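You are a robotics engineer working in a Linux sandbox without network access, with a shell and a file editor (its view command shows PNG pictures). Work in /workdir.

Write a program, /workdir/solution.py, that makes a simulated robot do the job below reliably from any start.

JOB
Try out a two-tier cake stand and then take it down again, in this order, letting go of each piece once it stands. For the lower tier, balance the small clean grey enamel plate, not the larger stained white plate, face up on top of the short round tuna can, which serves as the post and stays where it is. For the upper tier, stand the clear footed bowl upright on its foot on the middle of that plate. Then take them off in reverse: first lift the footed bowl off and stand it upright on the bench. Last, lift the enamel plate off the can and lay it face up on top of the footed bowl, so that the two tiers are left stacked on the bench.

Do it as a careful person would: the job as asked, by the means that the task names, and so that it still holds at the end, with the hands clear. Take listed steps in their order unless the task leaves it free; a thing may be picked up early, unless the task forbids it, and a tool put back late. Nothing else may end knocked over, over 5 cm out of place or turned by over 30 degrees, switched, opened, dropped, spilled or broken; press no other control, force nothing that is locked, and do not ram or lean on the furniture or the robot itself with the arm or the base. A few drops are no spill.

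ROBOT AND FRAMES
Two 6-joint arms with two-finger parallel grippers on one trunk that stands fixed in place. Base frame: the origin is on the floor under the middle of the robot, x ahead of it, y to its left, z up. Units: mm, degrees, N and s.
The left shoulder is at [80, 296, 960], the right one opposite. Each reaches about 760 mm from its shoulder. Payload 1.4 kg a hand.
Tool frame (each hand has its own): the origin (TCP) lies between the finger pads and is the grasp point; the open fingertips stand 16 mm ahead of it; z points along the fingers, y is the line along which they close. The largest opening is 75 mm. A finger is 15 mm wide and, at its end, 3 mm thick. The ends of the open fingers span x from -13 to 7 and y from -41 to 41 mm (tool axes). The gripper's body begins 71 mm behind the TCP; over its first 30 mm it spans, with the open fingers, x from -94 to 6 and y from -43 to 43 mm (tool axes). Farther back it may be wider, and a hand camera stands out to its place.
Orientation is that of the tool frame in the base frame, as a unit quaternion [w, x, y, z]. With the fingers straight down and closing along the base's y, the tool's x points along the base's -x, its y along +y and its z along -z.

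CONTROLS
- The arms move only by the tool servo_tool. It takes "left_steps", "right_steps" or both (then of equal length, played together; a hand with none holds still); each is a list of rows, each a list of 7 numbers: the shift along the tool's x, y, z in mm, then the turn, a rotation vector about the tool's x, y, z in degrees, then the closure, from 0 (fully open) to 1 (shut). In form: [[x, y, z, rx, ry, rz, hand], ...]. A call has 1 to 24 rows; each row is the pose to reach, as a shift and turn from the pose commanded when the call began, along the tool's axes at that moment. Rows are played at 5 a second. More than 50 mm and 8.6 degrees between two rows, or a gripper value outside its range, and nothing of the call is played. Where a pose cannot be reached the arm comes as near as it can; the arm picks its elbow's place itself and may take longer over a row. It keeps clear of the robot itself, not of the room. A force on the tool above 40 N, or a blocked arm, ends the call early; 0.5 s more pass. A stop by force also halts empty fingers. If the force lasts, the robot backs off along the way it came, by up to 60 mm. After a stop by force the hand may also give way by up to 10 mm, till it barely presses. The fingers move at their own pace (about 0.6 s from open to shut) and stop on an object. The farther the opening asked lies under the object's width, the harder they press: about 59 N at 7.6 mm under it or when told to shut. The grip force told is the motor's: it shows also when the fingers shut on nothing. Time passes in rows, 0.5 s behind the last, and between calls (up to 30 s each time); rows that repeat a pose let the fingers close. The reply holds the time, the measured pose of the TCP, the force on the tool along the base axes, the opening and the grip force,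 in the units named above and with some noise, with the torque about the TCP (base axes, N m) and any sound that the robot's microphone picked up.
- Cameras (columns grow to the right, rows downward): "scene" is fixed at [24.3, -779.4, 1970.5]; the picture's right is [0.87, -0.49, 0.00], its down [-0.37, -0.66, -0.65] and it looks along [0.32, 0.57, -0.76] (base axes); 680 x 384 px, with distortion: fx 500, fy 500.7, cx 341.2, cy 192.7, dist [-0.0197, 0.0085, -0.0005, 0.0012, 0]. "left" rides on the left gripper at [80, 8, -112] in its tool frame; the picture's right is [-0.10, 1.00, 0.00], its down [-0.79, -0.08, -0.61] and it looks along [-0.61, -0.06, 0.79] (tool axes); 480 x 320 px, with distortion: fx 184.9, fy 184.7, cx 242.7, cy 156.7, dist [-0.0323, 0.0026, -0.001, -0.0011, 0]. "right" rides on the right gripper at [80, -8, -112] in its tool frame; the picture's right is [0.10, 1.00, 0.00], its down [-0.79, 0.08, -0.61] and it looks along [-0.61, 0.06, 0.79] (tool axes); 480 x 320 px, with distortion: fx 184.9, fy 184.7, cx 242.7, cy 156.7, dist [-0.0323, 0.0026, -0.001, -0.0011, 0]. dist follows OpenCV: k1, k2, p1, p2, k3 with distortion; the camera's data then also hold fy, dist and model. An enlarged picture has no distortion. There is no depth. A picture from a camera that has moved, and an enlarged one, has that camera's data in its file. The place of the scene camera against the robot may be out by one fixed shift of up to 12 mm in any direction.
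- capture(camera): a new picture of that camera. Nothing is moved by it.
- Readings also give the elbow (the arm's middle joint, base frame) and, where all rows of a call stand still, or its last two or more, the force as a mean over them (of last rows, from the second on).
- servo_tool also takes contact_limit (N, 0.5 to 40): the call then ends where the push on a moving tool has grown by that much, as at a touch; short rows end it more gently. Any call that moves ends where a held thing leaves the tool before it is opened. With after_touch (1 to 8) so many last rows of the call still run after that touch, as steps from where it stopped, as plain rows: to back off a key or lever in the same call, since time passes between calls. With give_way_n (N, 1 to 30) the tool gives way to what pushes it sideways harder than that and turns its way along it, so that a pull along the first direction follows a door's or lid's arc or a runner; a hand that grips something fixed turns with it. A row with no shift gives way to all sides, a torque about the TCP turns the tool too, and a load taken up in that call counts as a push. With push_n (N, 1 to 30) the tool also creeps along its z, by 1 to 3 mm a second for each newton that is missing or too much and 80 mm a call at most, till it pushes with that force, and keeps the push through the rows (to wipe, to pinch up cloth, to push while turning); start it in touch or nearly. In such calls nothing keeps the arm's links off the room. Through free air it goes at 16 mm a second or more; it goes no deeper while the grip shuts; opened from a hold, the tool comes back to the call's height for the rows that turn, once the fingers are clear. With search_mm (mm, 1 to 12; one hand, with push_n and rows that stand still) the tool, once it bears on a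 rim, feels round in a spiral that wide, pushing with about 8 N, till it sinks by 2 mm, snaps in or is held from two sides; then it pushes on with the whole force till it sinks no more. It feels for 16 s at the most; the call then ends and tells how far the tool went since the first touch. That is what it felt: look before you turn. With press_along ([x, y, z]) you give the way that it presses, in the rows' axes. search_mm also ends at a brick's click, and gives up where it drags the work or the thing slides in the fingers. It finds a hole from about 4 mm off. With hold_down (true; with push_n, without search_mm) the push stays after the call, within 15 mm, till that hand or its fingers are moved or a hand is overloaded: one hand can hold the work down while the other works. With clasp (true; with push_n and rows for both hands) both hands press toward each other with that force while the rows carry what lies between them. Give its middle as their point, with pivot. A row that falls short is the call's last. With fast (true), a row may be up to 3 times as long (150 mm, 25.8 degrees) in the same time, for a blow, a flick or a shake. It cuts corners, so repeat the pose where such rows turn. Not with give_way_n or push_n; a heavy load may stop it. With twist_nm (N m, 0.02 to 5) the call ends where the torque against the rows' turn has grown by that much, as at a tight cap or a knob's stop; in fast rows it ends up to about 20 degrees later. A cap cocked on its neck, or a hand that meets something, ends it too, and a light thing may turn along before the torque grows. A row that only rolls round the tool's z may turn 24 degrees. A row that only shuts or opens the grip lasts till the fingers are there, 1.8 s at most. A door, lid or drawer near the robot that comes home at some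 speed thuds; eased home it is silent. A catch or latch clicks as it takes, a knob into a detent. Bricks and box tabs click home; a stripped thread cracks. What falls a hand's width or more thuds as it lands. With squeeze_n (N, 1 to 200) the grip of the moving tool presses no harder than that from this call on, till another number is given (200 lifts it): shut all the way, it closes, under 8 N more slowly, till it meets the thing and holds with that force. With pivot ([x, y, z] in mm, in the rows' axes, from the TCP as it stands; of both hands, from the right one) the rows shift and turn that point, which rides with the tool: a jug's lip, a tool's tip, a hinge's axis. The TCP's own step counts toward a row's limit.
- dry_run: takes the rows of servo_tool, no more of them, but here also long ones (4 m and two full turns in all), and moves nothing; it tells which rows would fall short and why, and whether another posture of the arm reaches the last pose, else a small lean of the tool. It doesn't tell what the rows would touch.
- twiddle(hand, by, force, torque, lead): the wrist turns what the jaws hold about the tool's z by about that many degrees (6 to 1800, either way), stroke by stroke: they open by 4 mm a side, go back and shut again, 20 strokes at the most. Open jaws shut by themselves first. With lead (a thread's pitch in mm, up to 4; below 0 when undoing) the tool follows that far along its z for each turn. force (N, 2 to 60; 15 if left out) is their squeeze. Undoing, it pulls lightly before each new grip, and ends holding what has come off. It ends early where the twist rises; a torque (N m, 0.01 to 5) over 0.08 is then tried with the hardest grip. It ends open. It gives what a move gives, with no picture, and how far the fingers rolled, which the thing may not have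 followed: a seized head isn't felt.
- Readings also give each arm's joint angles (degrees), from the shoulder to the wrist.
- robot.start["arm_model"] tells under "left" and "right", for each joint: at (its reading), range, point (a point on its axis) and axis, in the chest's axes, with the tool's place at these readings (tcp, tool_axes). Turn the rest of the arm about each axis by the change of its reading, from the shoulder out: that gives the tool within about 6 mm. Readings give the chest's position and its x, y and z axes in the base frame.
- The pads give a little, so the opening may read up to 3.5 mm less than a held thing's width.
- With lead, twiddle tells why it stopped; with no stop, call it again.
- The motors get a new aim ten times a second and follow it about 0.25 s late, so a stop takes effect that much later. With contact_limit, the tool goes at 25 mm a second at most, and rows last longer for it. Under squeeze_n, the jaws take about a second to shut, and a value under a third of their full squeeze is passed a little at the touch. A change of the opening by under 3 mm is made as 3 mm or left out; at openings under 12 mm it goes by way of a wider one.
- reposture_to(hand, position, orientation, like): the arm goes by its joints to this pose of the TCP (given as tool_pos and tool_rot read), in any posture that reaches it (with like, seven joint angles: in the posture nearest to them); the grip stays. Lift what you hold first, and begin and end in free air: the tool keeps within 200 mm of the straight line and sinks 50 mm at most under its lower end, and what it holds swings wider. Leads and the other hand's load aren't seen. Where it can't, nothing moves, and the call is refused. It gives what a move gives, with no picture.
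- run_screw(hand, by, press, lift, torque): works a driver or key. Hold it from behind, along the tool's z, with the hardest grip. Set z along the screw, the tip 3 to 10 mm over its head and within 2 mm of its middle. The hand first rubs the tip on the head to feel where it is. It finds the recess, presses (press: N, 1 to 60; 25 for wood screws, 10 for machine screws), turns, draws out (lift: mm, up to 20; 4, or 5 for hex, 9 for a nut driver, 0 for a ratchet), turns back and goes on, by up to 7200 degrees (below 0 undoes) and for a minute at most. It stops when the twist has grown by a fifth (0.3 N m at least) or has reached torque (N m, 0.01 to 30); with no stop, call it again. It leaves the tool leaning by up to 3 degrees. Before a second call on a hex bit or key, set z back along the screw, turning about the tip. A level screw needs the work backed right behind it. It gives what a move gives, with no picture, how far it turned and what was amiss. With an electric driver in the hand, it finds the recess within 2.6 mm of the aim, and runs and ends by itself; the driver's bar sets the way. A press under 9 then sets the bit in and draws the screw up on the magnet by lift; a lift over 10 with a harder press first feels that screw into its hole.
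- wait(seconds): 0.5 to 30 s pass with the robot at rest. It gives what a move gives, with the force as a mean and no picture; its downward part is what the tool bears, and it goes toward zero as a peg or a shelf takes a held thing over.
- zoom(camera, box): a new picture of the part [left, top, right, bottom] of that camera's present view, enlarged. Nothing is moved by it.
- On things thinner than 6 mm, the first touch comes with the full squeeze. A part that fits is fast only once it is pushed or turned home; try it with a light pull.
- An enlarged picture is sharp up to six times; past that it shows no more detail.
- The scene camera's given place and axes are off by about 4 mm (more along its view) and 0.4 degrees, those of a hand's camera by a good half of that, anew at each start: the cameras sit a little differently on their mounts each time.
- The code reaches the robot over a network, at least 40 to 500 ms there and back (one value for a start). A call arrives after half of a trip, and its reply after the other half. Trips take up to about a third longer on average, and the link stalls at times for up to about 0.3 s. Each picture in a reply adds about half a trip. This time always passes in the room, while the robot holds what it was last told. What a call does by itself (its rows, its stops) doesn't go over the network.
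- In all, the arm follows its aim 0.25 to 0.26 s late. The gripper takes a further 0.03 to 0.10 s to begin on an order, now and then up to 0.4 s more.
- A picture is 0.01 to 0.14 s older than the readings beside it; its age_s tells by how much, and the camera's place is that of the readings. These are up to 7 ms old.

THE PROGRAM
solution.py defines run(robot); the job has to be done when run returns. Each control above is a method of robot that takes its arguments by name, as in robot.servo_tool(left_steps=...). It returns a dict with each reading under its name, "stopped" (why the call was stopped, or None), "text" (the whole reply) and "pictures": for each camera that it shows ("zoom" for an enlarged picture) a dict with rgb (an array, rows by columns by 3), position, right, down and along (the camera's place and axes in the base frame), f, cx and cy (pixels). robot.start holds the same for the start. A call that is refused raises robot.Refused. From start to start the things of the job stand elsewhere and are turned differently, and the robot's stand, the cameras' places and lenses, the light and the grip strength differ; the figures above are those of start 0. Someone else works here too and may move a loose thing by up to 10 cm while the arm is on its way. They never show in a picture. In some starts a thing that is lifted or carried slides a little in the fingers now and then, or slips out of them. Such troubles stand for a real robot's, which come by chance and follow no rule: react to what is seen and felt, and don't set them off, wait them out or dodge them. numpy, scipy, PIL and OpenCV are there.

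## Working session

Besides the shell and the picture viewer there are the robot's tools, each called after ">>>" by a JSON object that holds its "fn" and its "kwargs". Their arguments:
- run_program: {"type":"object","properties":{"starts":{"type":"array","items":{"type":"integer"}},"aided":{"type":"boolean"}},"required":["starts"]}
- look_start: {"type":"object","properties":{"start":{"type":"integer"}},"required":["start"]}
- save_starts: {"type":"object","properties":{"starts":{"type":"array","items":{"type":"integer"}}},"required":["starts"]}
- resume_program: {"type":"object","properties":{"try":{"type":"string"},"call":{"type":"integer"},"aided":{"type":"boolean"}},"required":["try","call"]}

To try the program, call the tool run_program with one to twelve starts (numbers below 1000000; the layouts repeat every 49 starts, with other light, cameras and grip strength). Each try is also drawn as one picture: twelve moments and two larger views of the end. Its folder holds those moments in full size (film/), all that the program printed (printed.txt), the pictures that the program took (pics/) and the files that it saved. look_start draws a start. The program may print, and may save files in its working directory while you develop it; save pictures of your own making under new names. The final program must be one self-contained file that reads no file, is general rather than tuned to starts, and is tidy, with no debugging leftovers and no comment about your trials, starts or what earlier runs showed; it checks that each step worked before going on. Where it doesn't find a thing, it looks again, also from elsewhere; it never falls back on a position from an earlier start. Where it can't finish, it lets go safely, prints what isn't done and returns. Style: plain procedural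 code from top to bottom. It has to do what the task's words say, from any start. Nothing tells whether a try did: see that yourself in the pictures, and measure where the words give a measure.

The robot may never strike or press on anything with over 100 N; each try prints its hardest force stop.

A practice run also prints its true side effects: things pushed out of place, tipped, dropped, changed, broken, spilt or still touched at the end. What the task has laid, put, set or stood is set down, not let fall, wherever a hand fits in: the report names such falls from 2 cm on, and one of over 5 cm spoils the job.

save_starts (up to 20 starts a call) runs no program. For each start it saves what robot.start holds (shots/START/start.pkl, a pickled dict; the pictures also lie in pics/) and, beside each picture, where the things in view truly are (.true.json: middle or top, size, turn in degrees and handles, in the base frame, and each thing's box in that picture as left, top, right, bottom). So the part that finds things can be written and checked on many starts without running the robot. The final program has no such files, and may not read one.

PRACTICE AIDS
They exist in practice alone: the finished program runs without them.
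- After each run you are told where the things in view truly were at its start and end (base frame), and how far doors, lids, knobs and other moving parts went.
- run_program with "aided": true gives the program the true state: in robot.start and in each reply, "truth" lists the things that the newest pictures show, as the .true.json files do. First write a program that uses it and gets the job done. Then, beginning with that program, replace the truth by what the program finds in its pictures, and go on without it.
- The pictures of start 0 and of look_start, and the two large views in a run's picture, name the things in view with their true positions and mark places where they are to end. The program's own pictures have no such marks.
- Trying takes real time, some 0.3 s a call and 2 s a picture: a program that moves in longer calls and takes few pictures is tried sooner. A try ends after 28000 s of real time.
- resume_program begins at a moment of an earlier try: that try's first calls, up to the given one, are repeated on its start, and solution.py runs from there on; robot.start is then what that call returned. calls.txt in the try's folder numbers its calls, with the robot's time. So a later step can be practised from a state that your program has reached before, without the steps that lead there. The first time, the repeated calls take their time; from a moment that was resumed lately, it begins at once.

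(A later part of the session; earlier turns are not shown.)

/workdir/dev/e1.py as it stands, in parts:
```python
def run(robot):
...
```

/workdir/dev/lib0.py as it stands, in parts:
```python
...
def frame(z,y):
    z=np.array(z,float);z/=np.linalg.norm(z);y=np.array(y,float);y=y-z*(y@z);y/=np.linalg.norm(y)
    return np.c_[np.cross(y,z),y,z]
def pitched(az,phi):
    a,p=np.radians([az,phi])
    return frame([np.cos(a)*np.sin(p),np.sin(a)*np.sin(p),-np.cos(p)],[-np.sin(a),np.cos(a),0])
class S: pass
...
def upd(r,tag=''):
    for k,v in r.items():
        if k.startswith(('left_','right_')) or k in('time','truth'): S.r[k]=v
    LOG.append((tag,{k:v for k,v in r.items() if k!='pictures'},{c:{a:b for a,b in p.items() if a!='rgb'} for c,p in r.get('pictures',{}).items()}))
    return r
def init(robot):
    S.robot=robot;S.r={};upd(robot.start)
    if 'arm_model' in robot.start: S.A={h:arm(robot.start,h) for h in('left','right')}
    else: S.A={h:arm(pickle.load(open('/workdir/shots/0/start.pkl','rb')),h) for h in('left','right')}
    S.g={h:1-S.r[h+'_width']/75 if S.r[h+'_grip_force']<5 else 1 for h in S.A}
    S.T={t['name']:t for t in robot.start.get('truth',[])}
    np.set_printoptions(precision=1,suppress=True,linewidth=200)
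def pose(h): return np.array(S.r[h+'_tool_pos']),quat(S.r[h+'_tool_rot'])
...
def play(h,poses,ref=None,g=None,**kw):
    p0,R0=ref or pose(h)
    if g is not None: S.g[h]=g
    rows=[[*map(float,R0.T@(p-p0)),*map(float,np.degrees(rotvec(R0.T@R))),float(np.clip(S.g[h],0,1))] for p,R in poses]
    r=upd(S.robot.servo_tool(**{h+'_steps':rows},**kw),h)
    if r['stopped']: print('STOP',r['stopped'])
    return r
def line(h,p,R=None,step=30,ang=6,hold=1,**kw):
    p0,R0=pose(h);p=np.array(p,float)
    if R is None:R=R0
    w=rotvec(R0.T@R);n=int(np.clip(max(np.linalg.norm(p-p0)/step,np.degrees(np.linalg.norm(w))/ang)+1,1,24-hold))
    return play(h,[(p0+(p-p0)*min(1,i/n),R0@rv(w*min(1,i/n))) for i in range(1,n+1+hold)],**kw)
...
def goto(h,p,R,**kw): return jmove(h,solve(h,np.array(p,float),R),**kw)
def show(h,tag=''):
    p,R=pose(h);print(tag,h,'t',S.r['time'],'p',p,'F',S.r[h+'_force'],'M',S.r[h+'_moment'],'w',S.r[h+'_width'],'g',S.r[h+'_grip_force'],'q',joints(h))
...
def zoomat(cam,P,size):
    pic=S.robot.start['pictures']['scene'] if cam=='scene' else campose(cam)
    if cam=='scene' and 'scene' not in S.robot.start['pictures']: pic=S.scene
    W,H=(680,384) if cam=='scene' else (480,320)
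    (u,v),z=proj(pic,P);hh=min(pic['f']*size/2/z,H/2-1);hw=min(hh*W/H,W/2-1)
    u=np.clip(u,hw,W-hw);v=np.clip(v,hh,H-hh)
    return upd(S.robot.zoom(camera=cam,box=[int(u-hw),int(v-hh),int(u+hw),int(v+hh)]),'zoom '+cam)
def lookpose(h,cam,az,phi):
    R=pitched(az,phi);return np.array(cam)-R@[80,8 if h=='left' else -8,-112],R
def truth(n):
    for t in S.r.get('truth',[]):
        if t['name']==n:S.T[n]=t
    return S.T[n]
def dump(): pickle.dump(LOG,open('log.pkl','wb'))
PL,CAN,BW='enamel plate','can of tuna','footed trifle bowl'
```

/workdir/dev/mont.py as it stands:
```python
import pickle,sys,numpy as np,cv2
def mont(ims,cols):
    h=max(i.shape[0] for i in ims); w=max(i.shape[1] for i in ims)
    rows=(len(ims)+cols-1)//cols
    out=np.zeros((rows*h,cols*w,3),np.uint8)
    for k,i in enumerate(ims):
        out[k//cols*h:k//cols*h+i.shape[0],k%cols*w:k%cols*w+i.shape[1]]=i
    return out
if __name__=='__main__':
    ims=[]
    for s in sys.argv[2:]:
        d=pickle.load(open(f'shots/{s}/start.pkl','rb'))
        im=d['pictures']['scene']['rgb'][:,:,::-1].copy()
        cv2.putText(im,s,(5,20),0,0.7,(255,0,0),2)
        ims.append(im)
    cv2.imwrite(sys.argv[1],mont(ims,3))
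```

View /workdir/runs/006_start0/film.png

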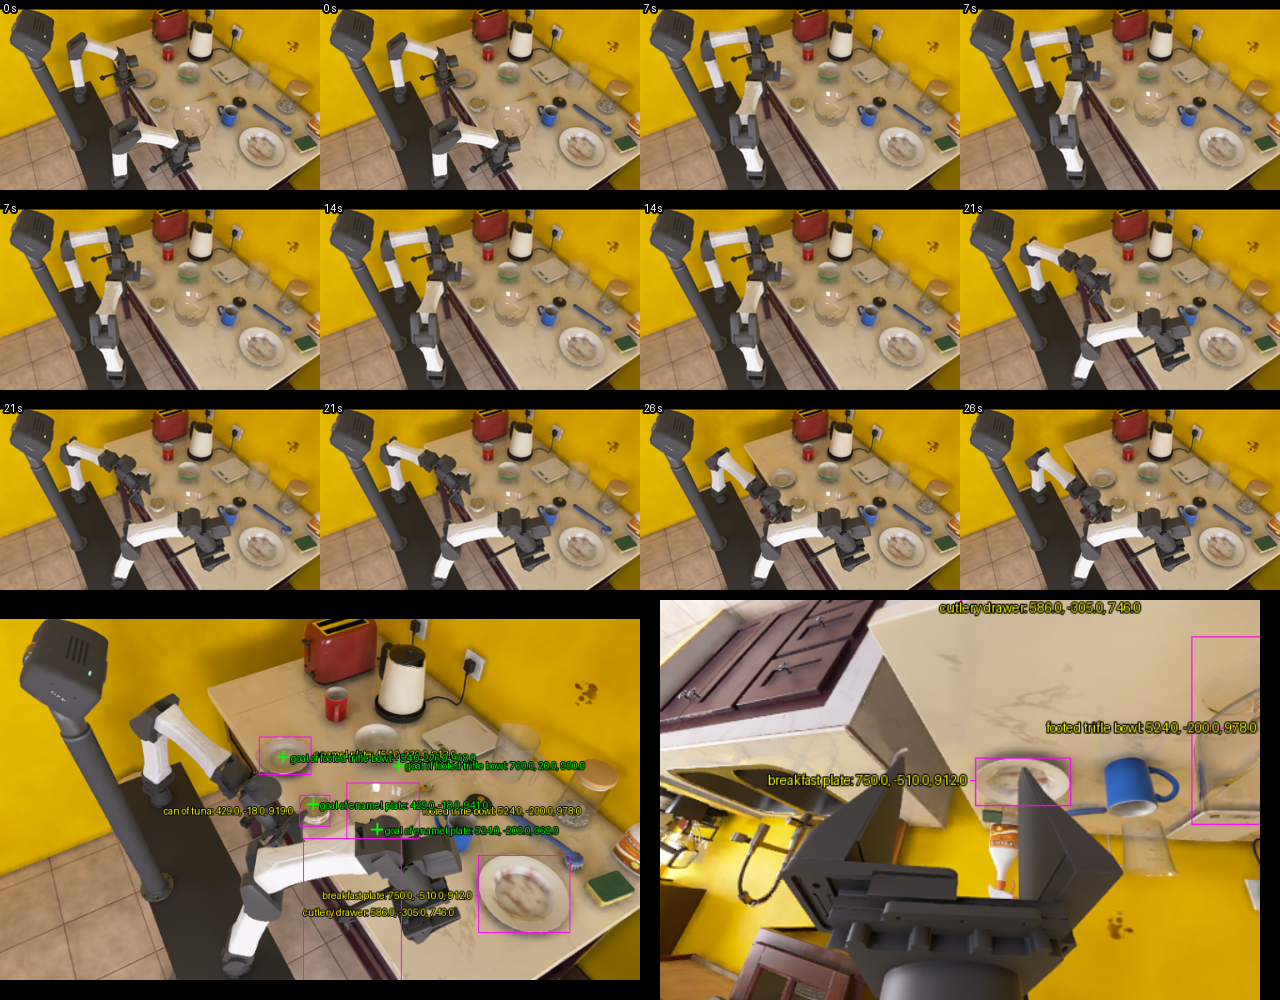

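```bash
cd /workdir; cat > dev/pics.py <<'E'
import cv2,glob,sys
sys.path.insert(0,'dev')
from mont import mont
d=sorted(glob.glob(f'runs/{sys.argv[1]}*'))[0]; cols=int(sys.argv[2])
fs=[f for f in sorted(glob.glob(d+'/pics/*.png')) if not f.split('/')[-1].startswith('000')]
if len(sys.argv)>3: fs=[f for f in fs if int(f.split('/')[-1][:3]) in map(int,sys.argv[3:])]
ims=[]
for f in fs:
    im=cv2.imread(f);cv2.putText(im,f.split('/')[-1][:-4],(3,14),0,0.5,(255,0,0),1);ims.append(im)
print(len(fs),[i.shape for i in ims][:3])
cv2.imwrite('view/z.png',mont(ims,cols))
E
ls runs/006_start0 runs/006_start0/pics; python dev/pics.py 006 4
```

```text
runs/006_start0:
calls.txt
film
film.png
log.pkl
pics
printed.txt
solution.py

runs/006_start0/pics:
000_left.json
000_left.png
000_right.json
000_right.png
000_scene.json
000_scene.png
006_right.json
006_right.png
007_zoom.json
007_zoom.png
009_right.json
009_right.png
010_zoom.json
010_zoom.png
017_left.json
017_left.png
018_zoom.json
018_zoom.png
020_left.json
020_left.png
021_zoom.json
021_zoom.png
023_left.json
023_left.png
024_zoom.json
024_zoom.png
10 [(320, 480, 3), (320, 480, 3), (320, 480, 3)]
```

View /workdir/view/z.png

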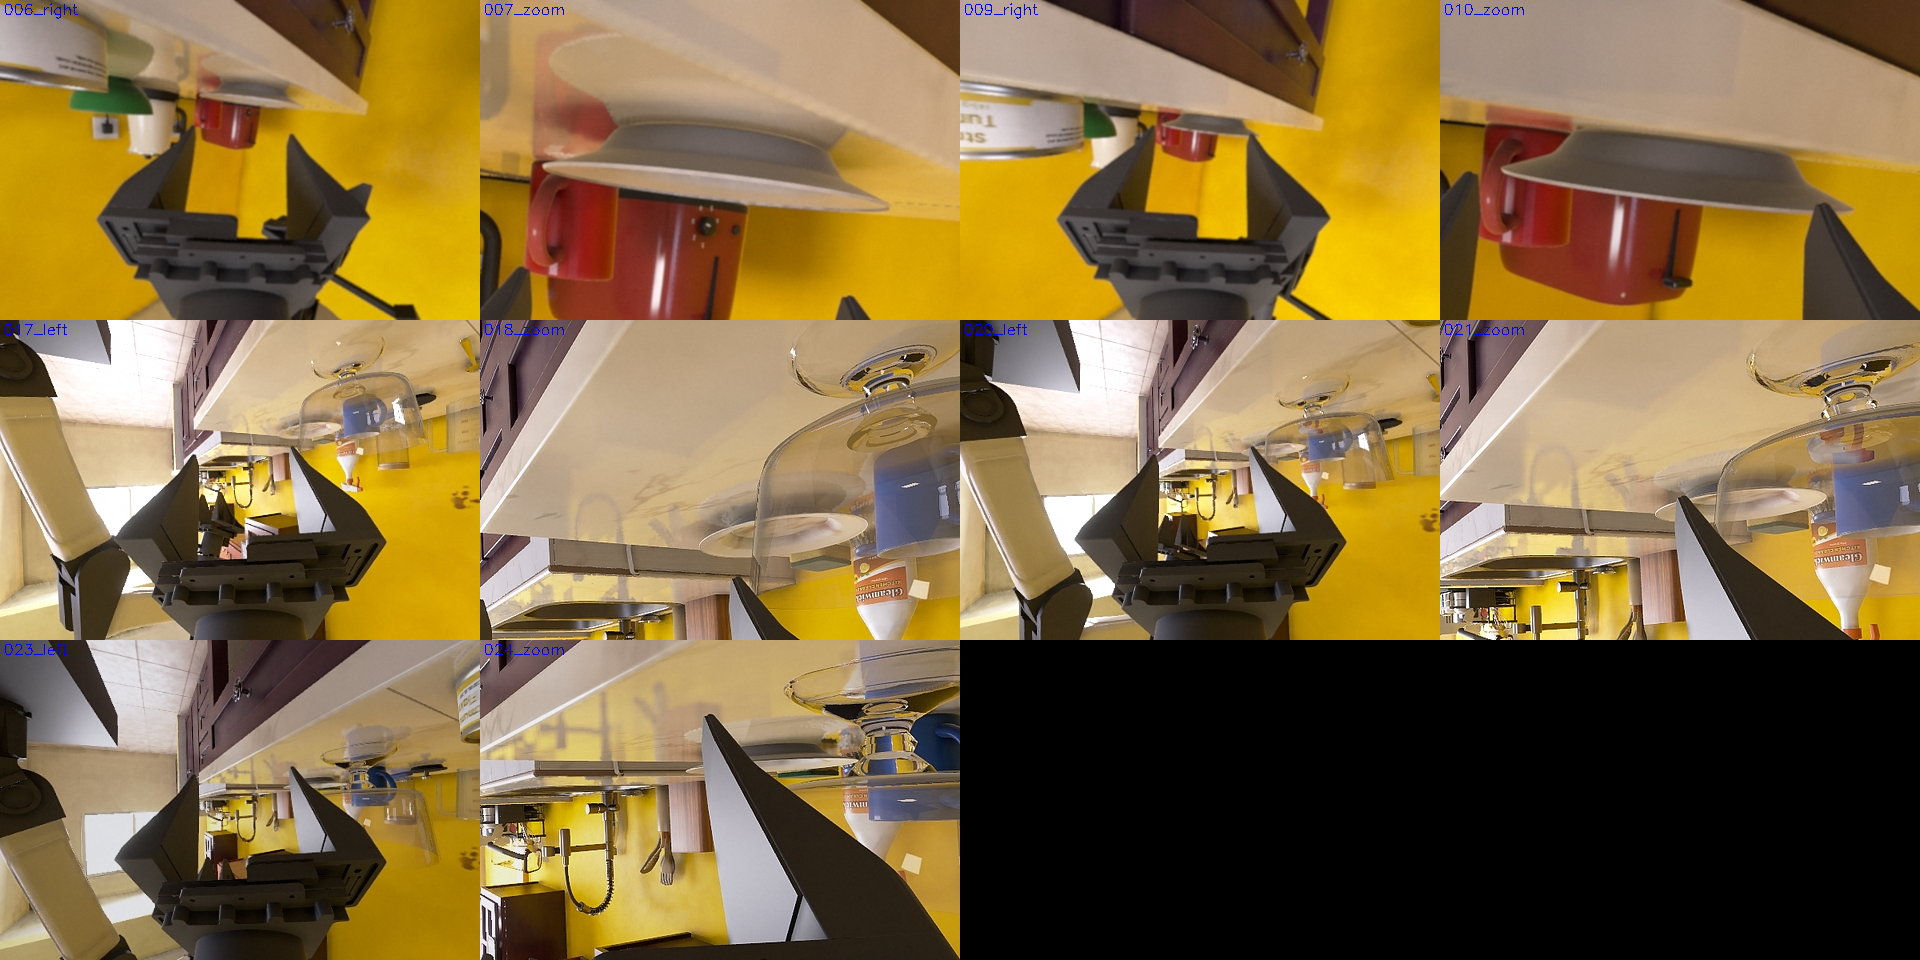

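```bash
cd /workdir; cat > dev/vz.py <<'E'
import cv2,json,numpy as np,glob
def load(run,n):
    d=sorted(glob.glob(f'/workdir/runs/{run}*'))[0] if not run.startswith('/') else run
    f=glob.glob(f'{d}/pics/{n:03d}_*.png' if isinstance(n,int) else f'{d}/pics/{n}.png')[0]
    p={k:(np.array(v) if isinstance(v,list) else v) for k,v in json.load(open(f[:-4]+'.json')).items()}
    p['rgb']=cv2.imread(f)[:,:,::-1].copy();return p
def project(p,P):
    c=np.asarray(P,float)-p['position'];z=c@p['along'];x=c@p['right']/z;y=c@p['down']/z
    if 'dist' in p:
        k1,k2,p1,p2,k3=p['dist'];r=x*x+y*y;s=1+r*(k1+r*(k2+r*k3))
        x,y=x*s+2*p1*x*y+p2*(r+2*x*x),y*s+p1*(r+2*y*y)+2*p2*x*y
    return np.stack([p['cx']+p['f']*x,p['cy']+p.get('fy',p['f'])*y],-1)
def upright(p,c,w,h,s,flat=True):
    a=np.array(c,float)-p['position']
    if flat:a[2]=0
    a/=np.linalg.norm(a);r=np.cross(a,[0,0,1]);r/=np.linalg.norm(r);u=np.cross(r,a)
    X,Y=np.meshgrid((np.arange(w*s)-w*s/2)/s,(h*s/2-np.arange(h*s))/s)
    uv=project(p,np.array(c)+X[...,None]*r+Y[...,None]*u).astype(np.float32)
    return cv2.remap(p['rgb'],uv[...,0],uv[...,1],cv2.INTER_CUBIC)
def grid(im,s,step=10):
    im=im.copy();h,w=im.shape[:2]
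    for x in np.arange(w/2%(step*s),w,step*s):
        for y in np.arange(h/2%(step*s),h,step*s): cv2.circle(im,(int(x),int(y)),1,(0,0,255),-1)
    return im
E
python - <<'E'
import sys;sys.path.insert(0,'dev')
from vz import *
a=[grid(upright(load('006',n),[454,226,913],240,80,6),6) for n in(7,10)]
cv2.imwrite('view/z.png',np.vstack(a)[:,:,::-1])
E
```

```text
(no output)
```

View /workdir/view/z.png

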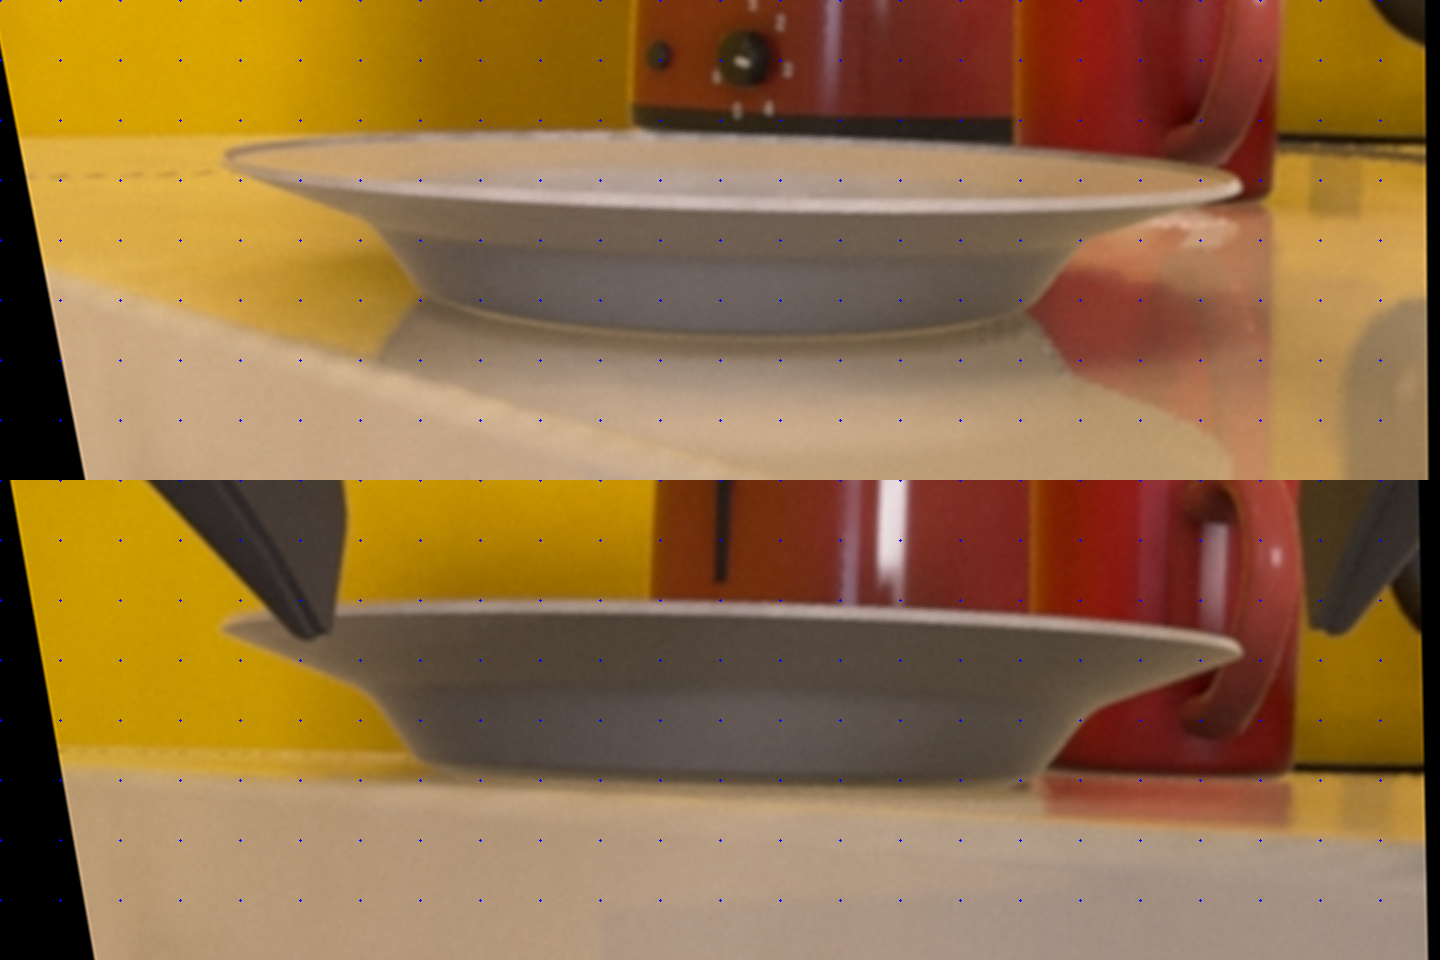

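```bash
cd /workdir; cat >> dev/lib0.py <<'E'
SG={'left':1,'right':-1}
def rise(h):
    p,R=pose(h);line(h,[p[0]-50,p[1],max(p[2],980)]);goto(h,[270,SG[h]*400,1180],pitched(SG[h]*25,50))
def home(h): goto(h,[270,SG[h]*400,1180],pitched(SG[h]*25,50))
E
cat > dev/e1.py <<'E'
def run(robot):
    init(robot)
    P,C,B=[np.array(truth(n)['centre']) for n in(PL,CAN,BW)]
    for h in('left','right'): rise(h);show(h)
    h='left'
    goto(h,*lookpose(h,[230,-20,1150],-50,75));show(h)
    for z in(1060,1000,930):
        line(h,*lookpose(h,[230,-20,z],-50,80));show(h)
        zoomat(h,B,220)
    zoomat(h,B-[0,0,45],100)
    line(h,*lookpose(h,[230,-20,1150],-50,75))
    home(h)
    h='right'
    for cam,az,phi in(([230,-290,1200],0,35),([280,-290,1250],0,35),([230,-150,1250],40,35),([230,-290,1140],0,45)):
        goto(h,*lookpose(h,cam,az,phi));show(h)
        upd(robot.capture(camera=h))
        zoomat(h,B,240)
    dump()
E
cat dev/lib0.py dev/e1.py > solution.py
```

```text
(no output)
```

>>> {"fn": "run_program", "kwargs": {"starts": [0], "aided": true}}

```text
start 0: the program ran to its end; ended at 33 s after 26 calls; force stops 0; side effects: none; picture: runs/007_start0/film.png
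truly, at the start (base frame, mm): enamel plate middle [454.0, 226.0, 913.0], turned -85.0 degrees; can of tuna middle [429.0, -18.0, 919.0], turned -30.0 degrees; footed trifle bowl middle [465.0, -284.0, 978.0], turned -39.0 degrees; tiled bench top [760.0, 20.0, 900.0], turned -90.0 degrees; cutlery drawer middle [586.0, -305.0, 746.0], slid to 0.1 (shut 0.0, open 380.0); towel drawer middle [586.0, 345.0, 746.0], slid to 0.0 (shut 0.0, open 380.0); mug middle [700.0, 320.0, 947.0], turned -120.0 degrees; mug middle [710.0, -280.0, 947.0], turned 110.0 degrees; cereal bowl middle [720.0, 100.0, 934.0], turned -90.0 degrees
truly, at the end (base frame, mm): enamel plate middle [454.0, 226.0, 913.0], turned -85.0 degrees; can of tuna middle [429.0, -18.0, 919.0], turned -30.0 degrees; footed trifle bowl middle [465.0, -284.0, 978.0], turned -39.0 degrees; tiled bench top [760.0, 20.0, 900.0], turned -90.0 degrees; mug middle [710.0, -280.0, 947.0], turned 110.0 degrees; cutlery drawer middle [586.0, -305.0, 746.0], slid to 0.1 (shut 0.0, open 380.0)
truly, parts that move: cutlery drawer slides from 0 (shut) to 380 (open) mm: 0.1 at the start, 0.1 to 0.1 on the way, 0.1 at the end; towel drawer slides from 0 (shut) to 380 (open) mm: 0 at the start, 0 to 0 on the way, 0 at the end
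 left t 4.0 p [ 265.9  399.6 1181.2] F [-0.2, -1.4, -2.5] M [-0.02, 0.0, 0.07] w 75.0 g 0.0 q [-26.5 -28.2  87.   71.6  88.9  -0.5]
 right t 8.1 p [ 267.1 -399.3 1181.6] F [0.4, -1.5, 2.8] M [0.03, 0.12, 0.05] w 75.0 g 0.0 q [-25.9 -28.3  87.3  71.1  89.4  -1. ]
 left t 12.6 p [ 301.8 -123.8 1198.5] F [-1.1, 3.7, -2.1] M [0.08, -0.01, -0.02] w 75.0 g 0.1 q [ 64.7   2.5  82.7  20.2 103.8   2.7]
 left t 14.0 p [ 305.6 -125.  1116.7] F [1.3, -3.8, 1.7] M [0.05, -0.01, -0.03] w 75.0 g 0.0 q [ 64.6  -1.1 109.4  -7.3 104.5   2.8]
 left t 15.4 p [ 303.8 -118.7 1068.4] F [0.0, 0.5, 1.4] M [0.05, 0.07, -0.02] w 75.0 g 0.0 q [ 64.5  -0.8 121.8 -21.9 104.5   2.7]
 left t 17.0 p [ 303.8 -119.1  987.7] F [-1.3, -0.1, 2.3] M [0.1, 0.06, 0.05] w 75.0 g 0.1 q [ 64.5   7.8 132.2 -39.7 104.4   2.7]
 right t 25.8 p [ 358.6 -281.3 1158. ] F [-3.2, -0.7, -4.5] M [0.05, -0.03, 0.06] w 75.0 g 0.0 q [ 4.5 -5.5 71.2 78.3 92.5  3.8]
IK fail 52.19070863013044 [ 409.8 -282.  1204.1]
 right t 27.8 p [ 463.  -278.5 1243.6] F [-2.5, 0.5, -1.6] M [0.04, -0.07, -0.01] w 75.0 g 0.1 q [ 3.6 23.2 18.3 86.5 92.3  3.2]
IK fail 43.92397644142108 [ 324.3  -60.5 1204.1]
 right t 30.4 p [ 370.4  -20.  1243.8] F [-0.9, 0.1, -1.8] M [0.02, -0.04, -0.02] w 75.0 g 0.0 q [42.2 24.  19.  83.3 90.9  2. ]
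 right t 33.1 p [ 365.9 -281.7 1116.8] F [2.1, 0.7, 3.0] M [-0.05, 0.07, 0.04] w 75.0 g 0.0 q [  4.7 -17.4  96.   57.   93.1   2.9]
```

```bash
cd /workdir; python dev/pics.py 007 4
```

```text
12 [(320, 480, 3), (320, 480, 3), (320, 480, 3)]
```

View /workdir/view/z.png

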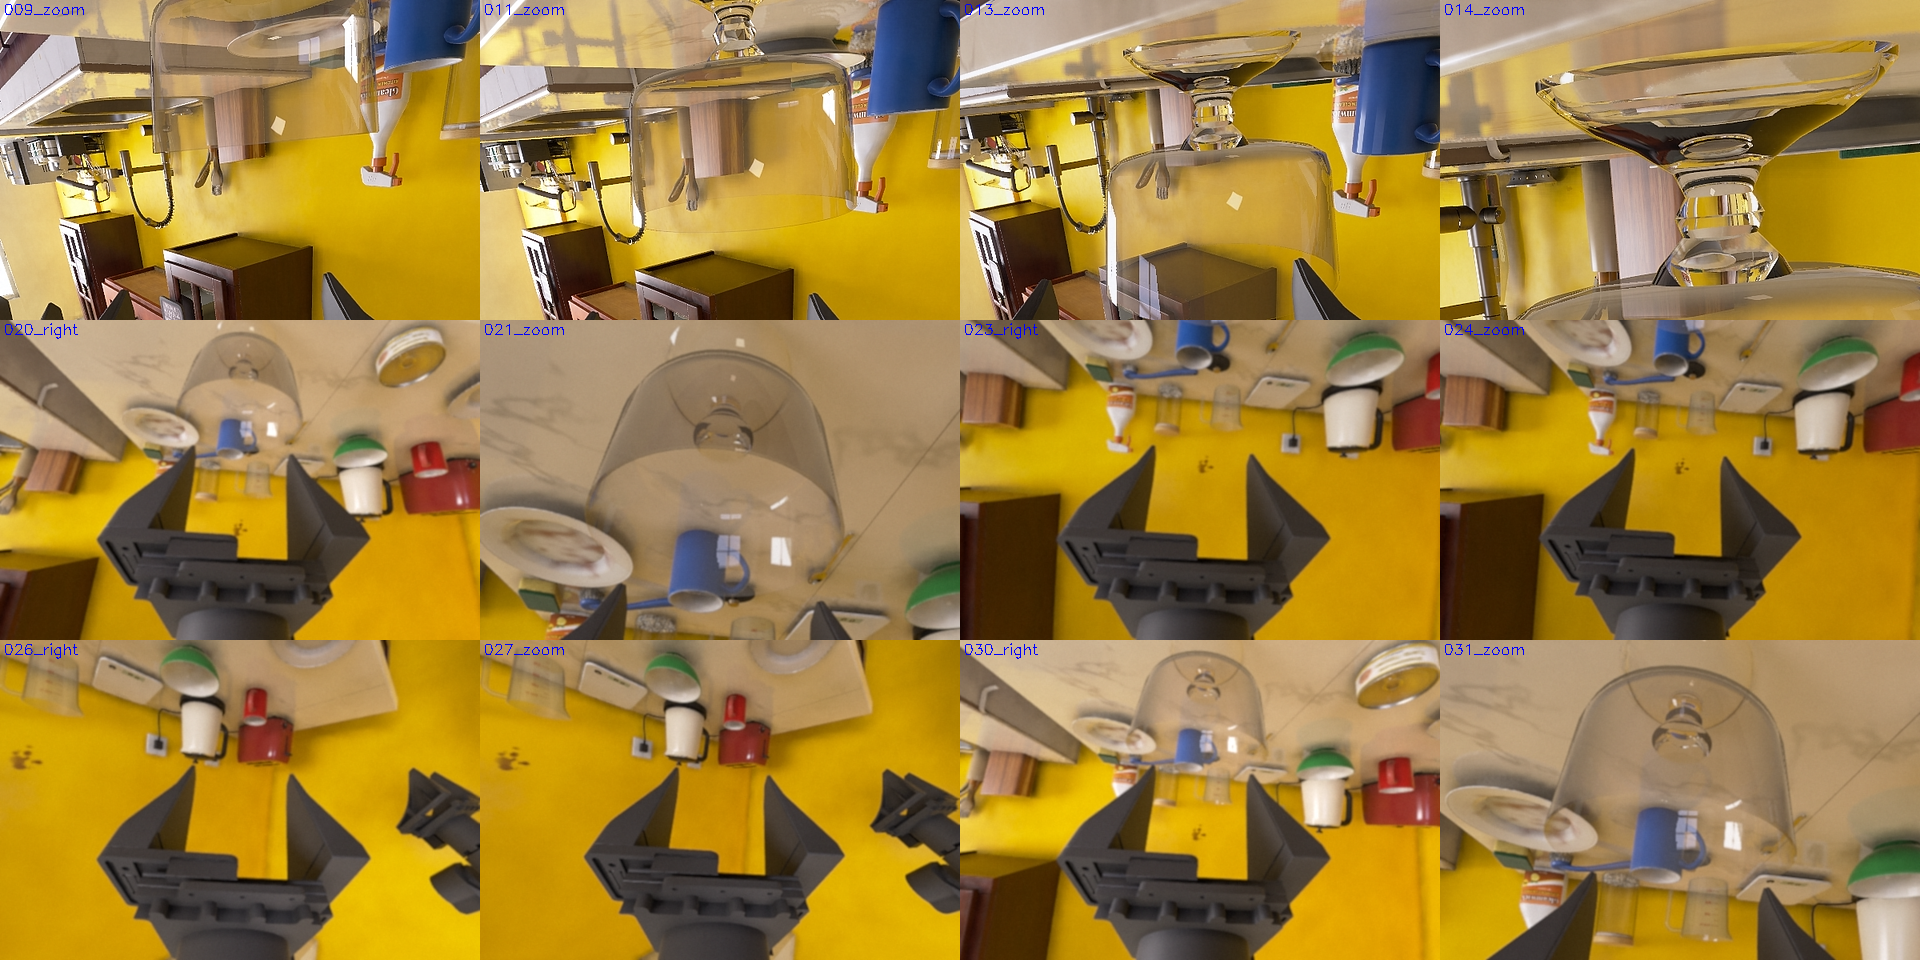

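```bash
cd /workdir; python - <<'E'
import sys;sys.path.insert(0,'dev')
from vz import *
a=[grid(upright(load('007',n),[465,-284,980],240,220,4),4) for n in(11,13)]
cv2.imwrite('view/z.png',np.hstack(a)[:,:,::-1])
for n in (11,13):print(load('007',n)['position'])
E
```

```text
[ 229.9  -20.4 1007.2]
[229.5 -19.9 928.9]
```

View /workdir/view/z.png

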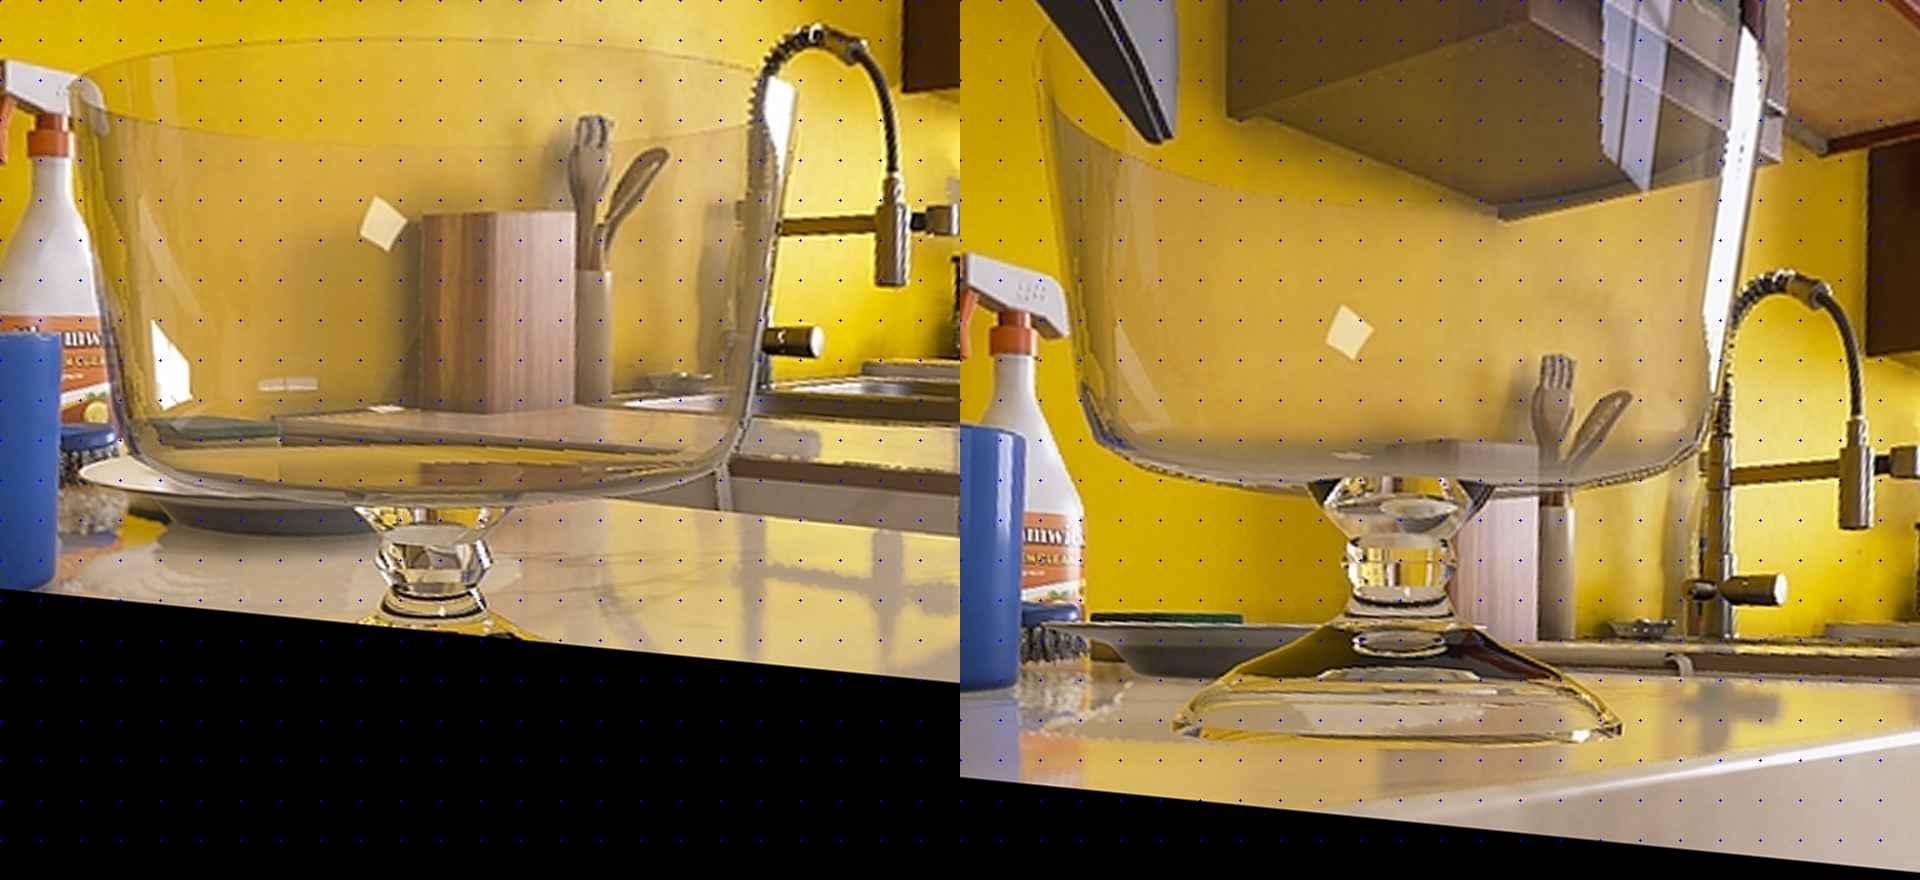

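```bash
cd /workdir
cat >> dev/lib0.py <<'E'
Z=np.array([0,0,1.])
def hd(az): a=np.radians(az);return np.array([np.cos(a),np.sin(a),0])
def plate_grip(base,az,sg,r=80,tilt=22):
    d=hd(az);t=np.radians(tilt)
    return np.array(base,float)-r*d+Z*(25-(83-r)*0.4),frame(d*np.cos(t)-Z*np.sin(t),Z*sg)
def bowl_grip(base,az,side,phi,depth=12):
    t=hd(az);u=hd(az+90*side);a=np.radians(8);w=Z*np.cos(a)+u*np.sin(a);m=u*np.cos(a)-Z*np.sin(a);p=np.radians(phi)
    return np.array(base,float)+u*87.3+Z*157-w*depth,frame(-w*np.cos(p)+t*np.sin(p),m*side)
def exact(h,p,R,n=3,**kw):
    line(h,p,R,**kw)
    for _ in range(n):
        if np.linalg.norm(pose(h)[0]-p)<1.5:break
        line(h,p,R,hold=0)
def grip(h,g,n=1,**kw): return play(h,[pose(h)]*n,g=g,**kw)
def cap(h): return upd(S.robot.capture(camera=h),'cap '+h)
def base(n):
    t=truth(n);return np.array([*t['centre'][:2],t['foot_top_z'][0]])
def tr(n): t=truth(n);print('   truth',n,t['centre'],'tilt',t['tilt'],t['foot_top_z'],'yaw',t['yaw'])
E
cat > dev/e1.py <<'E'
def run(robot):
    init(robot)
    P,C,B=[base(n) for n in(PL,CAN,BW)]
    for h in('left','right'): rise(h)
    h='right'
    p,R=bowl_grip(B,-10,-1,55)
    goto(h,p-R[:,2]*90+Z*30,R);show(h);cap(h)
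    exact(h,p-R[:,2]*60,R);show(h);cap(h)
    exact(h,p,R,g=0.3);show(h);cap(h);tr(BW)
    grip(h,1,3);show(h,'shut');cap(h);tr(BW)
    upd(robot.wait(seconds=1));show(h,'w')
    line(h,pose(h)[0]+Z*80,step=10);show(h,'lift');cap(h);tr(BW)
    upd(robot.wait(seconds=3));show(h,'w');zoomat('scene',B+Z*150,300);tr(BW)
    exact(h,p+Z*20,R,step=10);show(h,'down');cap(h);tr(BW)
    for k in range(8):
        line(h,pose(h)[0]-Z*4,hold=2);show(h,'d')
    cap(h);tr(BW)
    grip(h,0.3,3);show(h,'open');cap(h);tr(BW)
    line(h,p-R[:,2]*90+Z*30,R)
    home(h)
    h='left'
    p,R=plate_grip(P,0,1)
    goto(h,p-R[:,2]*60+Z*100,R,g=0.68);show(h);cap(h)
    exact(h,p-R[:,2]*60,R);show(h);cap(h)
    exact(h,p-R[:,2]*30,R);show(h);cap(h);zoomat(h,P+Z*15,130)
    exact(h,p,R,step=8);show(h);cap(h);tr(PL)
    grip(h,1,3);show(h,'shut');cap(h);tr(PL)
    line(h,pose(h)[0]+Z*100,step=10);show(h,'lift');cap(h);tr(PL)
    p,R=plate_grip(C+Z*38,-40,1)
    exact(h,p+Z*50,R);show(h,'over');cap(h);tr(PL)
    exact(h,p+Z*25,R);show(h,'over');cap(h);tr(PL)
    zoomat('scene',C+Z*50,250)
    dump()
E
cat dev/lib0.py dev/e1.py > solution.py
```

```text
(no output)
```

>>> {"fn": "run_program", "kwargs": {"starts": [0], "aided": true}}

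```text
start 0: the program ran to its end; ended at 70 s after 66 calls; force stops 0; side effects: enamel plate is still touched; picture: runs/008_start0/film.png
truly, at the start (base frame, mm): enamel plate middle [454.0, 226.0, 913.0], turned -85.0 degrees; can of tuna middle [429.0, -18.0, 919.0], turned -30.0 degrees; footed trifle bowl middle [465.0, -284.0, 978.0], turned -39.0 degrees; tiled bench top [760.0, 20.0, 900.0], turned -90.0 degrees; cutlery drawer middle [586.0, -305.0, 746.0], slid to 0.1 (shut 0.0, open 380.0); towel drawer middle [586.0, 345.0, 746.0], slid to 0.0 (shut 0.0, open 380.0); mug middle [700.0, 320.0, 947.0], turned -120.0 degrees; mug middle [710.0, -280.0, 947.0], turned 110.0 degrees; cereal bowl middle [720.0, 100.0, 934.0], turned -90.0 degrees
truly, at the end (base frame, mm): enamel plate middle [426.0, -14.0, 972.0], turned -126.0 degrees; can of tuna middle [429.0, -18.0, 919.0], turned -30.0 degrees; footed trifle bowl middle [469.0, -284.0, 978.0], turned -35.0 degrees; tiled bench top [760.0, 20.0, 900.0], turned -90.0 degrees; cereal bowl middle [720.0, 100.0, 934.0], turned -90.0 degrees; teaspoon middle [720.0, -100.0, 907.0], turned -5.0 degrees; towel drawer middle [586.0, 345.0, 746.0], slid to 0.0 (shut 0.0, open 380.0)
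truly, parts that move: cutlery drawer slides from 0 (shut) to 380 (open) mm: 0.1 at the start, 0.1 to 0.1 on the way, 0.1 at the end; towel drawer slides from 0 (shut) to 380 (open) mm: 0 at the start, 0 to 0 on the way, 0 at the end
.6, 3.9] M [0.06, 0.45, 0.09] w 2.3 g 59.1 q [-13.5 -10.7 111.7  22.4  82.5   4.6]
d right t 35.0 p [ 454.3 -369.  1063. ] F [2.0, -1.1, 4.0] M [0.09, 0.42, 0.09] w 2.3 g 59.5 q [-13.5 -10.8 112.4  21.1  82.5   4.7]
d right t 36.2 p [ 456.5 -369.3 1061.8] F [1.8, -0.7, 5.3] M [0.03, 0.47, 0.04] w 2.2 g 59.3 q [-13.6 -10.8 113.3  19.5  82.4   4.7]
d right t 37.4 p [ 456.7 -368.8 1061.8] F [2.2, -1.1, 5.9] M [0.11, 0.43, 0.12] w 2.2 g 59.5 q [-13.5 -11.3 114.2  18.2  82.3   4.8]
d right t 38.7 p [ 457.6 -368.7 1061.6] F [0.7, -1.1, 5.8] M [0.07, 0.39, 0.09] w 2.2 g 59.0 q [-13.5 -11.5 115.   17.   82.3   4.9]
d right t 39.9 p [ 459.7 -369.  1061.7] F [0.9, -0.9, 6.2] M [0.02, 0.43, 0.03] w 2.2 g 58.9 q [-13.5 -11.5 115.6  15.6  82.3   5. ]
   truth footed trifle bowl [469.0, -284.0, 979.0] tilt 0 [900.0, 1057.0] yaw -35.0
open right t 41.6 p [ 454.7 -367.8 1045.2] F [-0.8, 0.1, -0.7] M [-0.04, -0.06, -0.03] w 52.3 g 0.0 q [-13.5 -11.  117.   16.3  82.2   5.1]
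   truth footed trifle bowl [469.0, -284.0, 978.0] tilt 0 [900.0, 1057.0] yaw -35.0
 left t 48.7 p [ 321.9  225.2 1047. ] F [1.9, -0.5, 1.7] M [0.01, 0.05, -0.03] w 24.3 g 0.0 q [ 47.6 -41.8 147.7  14.9 133.  -67.7]
 left t 52.1 p [318.1 227.  945.7] F [0.9, -1.3, -1.5] M [0.0, -0.02, -0.03] w 24.3 g 0.0 q [ 48.5 -31.2 168.7 -16.4 134.1 -67.4]
 left t 54.2 p [347.1 225.5 935.1] F [-1.5, 1.0, 1.4] M [0.04, 0.03, 0.04] w 24.3 g 0.1 q [ 41.6 -19.5 167.6 -29.9 127.8 -71.6]
 left t 58.6 p [375.3 225.3 925. ] F [1.4, -3.0, -2.5] M [-0.03, -0.06, 0.02] w 24.3 g 0.1 q [ 36.4  -8.2 165.3 -40.8 123.2 -75. ]
   truth enamel plate [454.0, 226.0, 913.0] tilt 0 [900.0, 926.0] yaw -85.0
shut left t 60.2 p [376.3 224.9 927.4] F [0.8, -2.3, 0.1] M [0.0, -0.05, 0.02] w 4.1 g 59.3 q [ 36.3  -8.2 165.3 -41.6 123.4 -75.1]
   truth enamel plate [454.0, 225.0, 914.0] tilt 2 [899.0, 930.0] yaw -86.0
lift left t 63.4 p [ 372.5  227.2 1010.6] F [-1.2, -1.0, -3.2] M [-0.03, -0.02, 0.05] w 4.0 g 58.8 q [ 36.2 -28.4 150.4  -3.  122.7 -75. ]
   truth enamel plate [448.0, 228.0, 992.0] tilt 5 [968.0, 1016.0] yaw -86.0
over left t 67.5 p [ 367.5   33.3 1010.9] F [-1.5, 1.8, -2.2] M [0.08, 0.12, 0.02] w 4.0 g 58.7 q [ 51.3 -11.8 142.9 -18.4 100.5 -85.9]
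   truth enamel plate [425.0, -13.0, 995.0] tilt 3 [976.0, 1014.0] yaw -125.0
over left t 69.5 p [368.6  32.6 987.3] F [1.6, -3.2, 1.2] M [0.13, 0.15, 0.06] w 4.0 g 58.7 q [ 51.2  -8.  146.6 -26.5 100.4 -85.7]
   truth enamel plate [426.0, -14.0, 972.0] tilt 3 [954.0, 990.0] yaw -126.0
```

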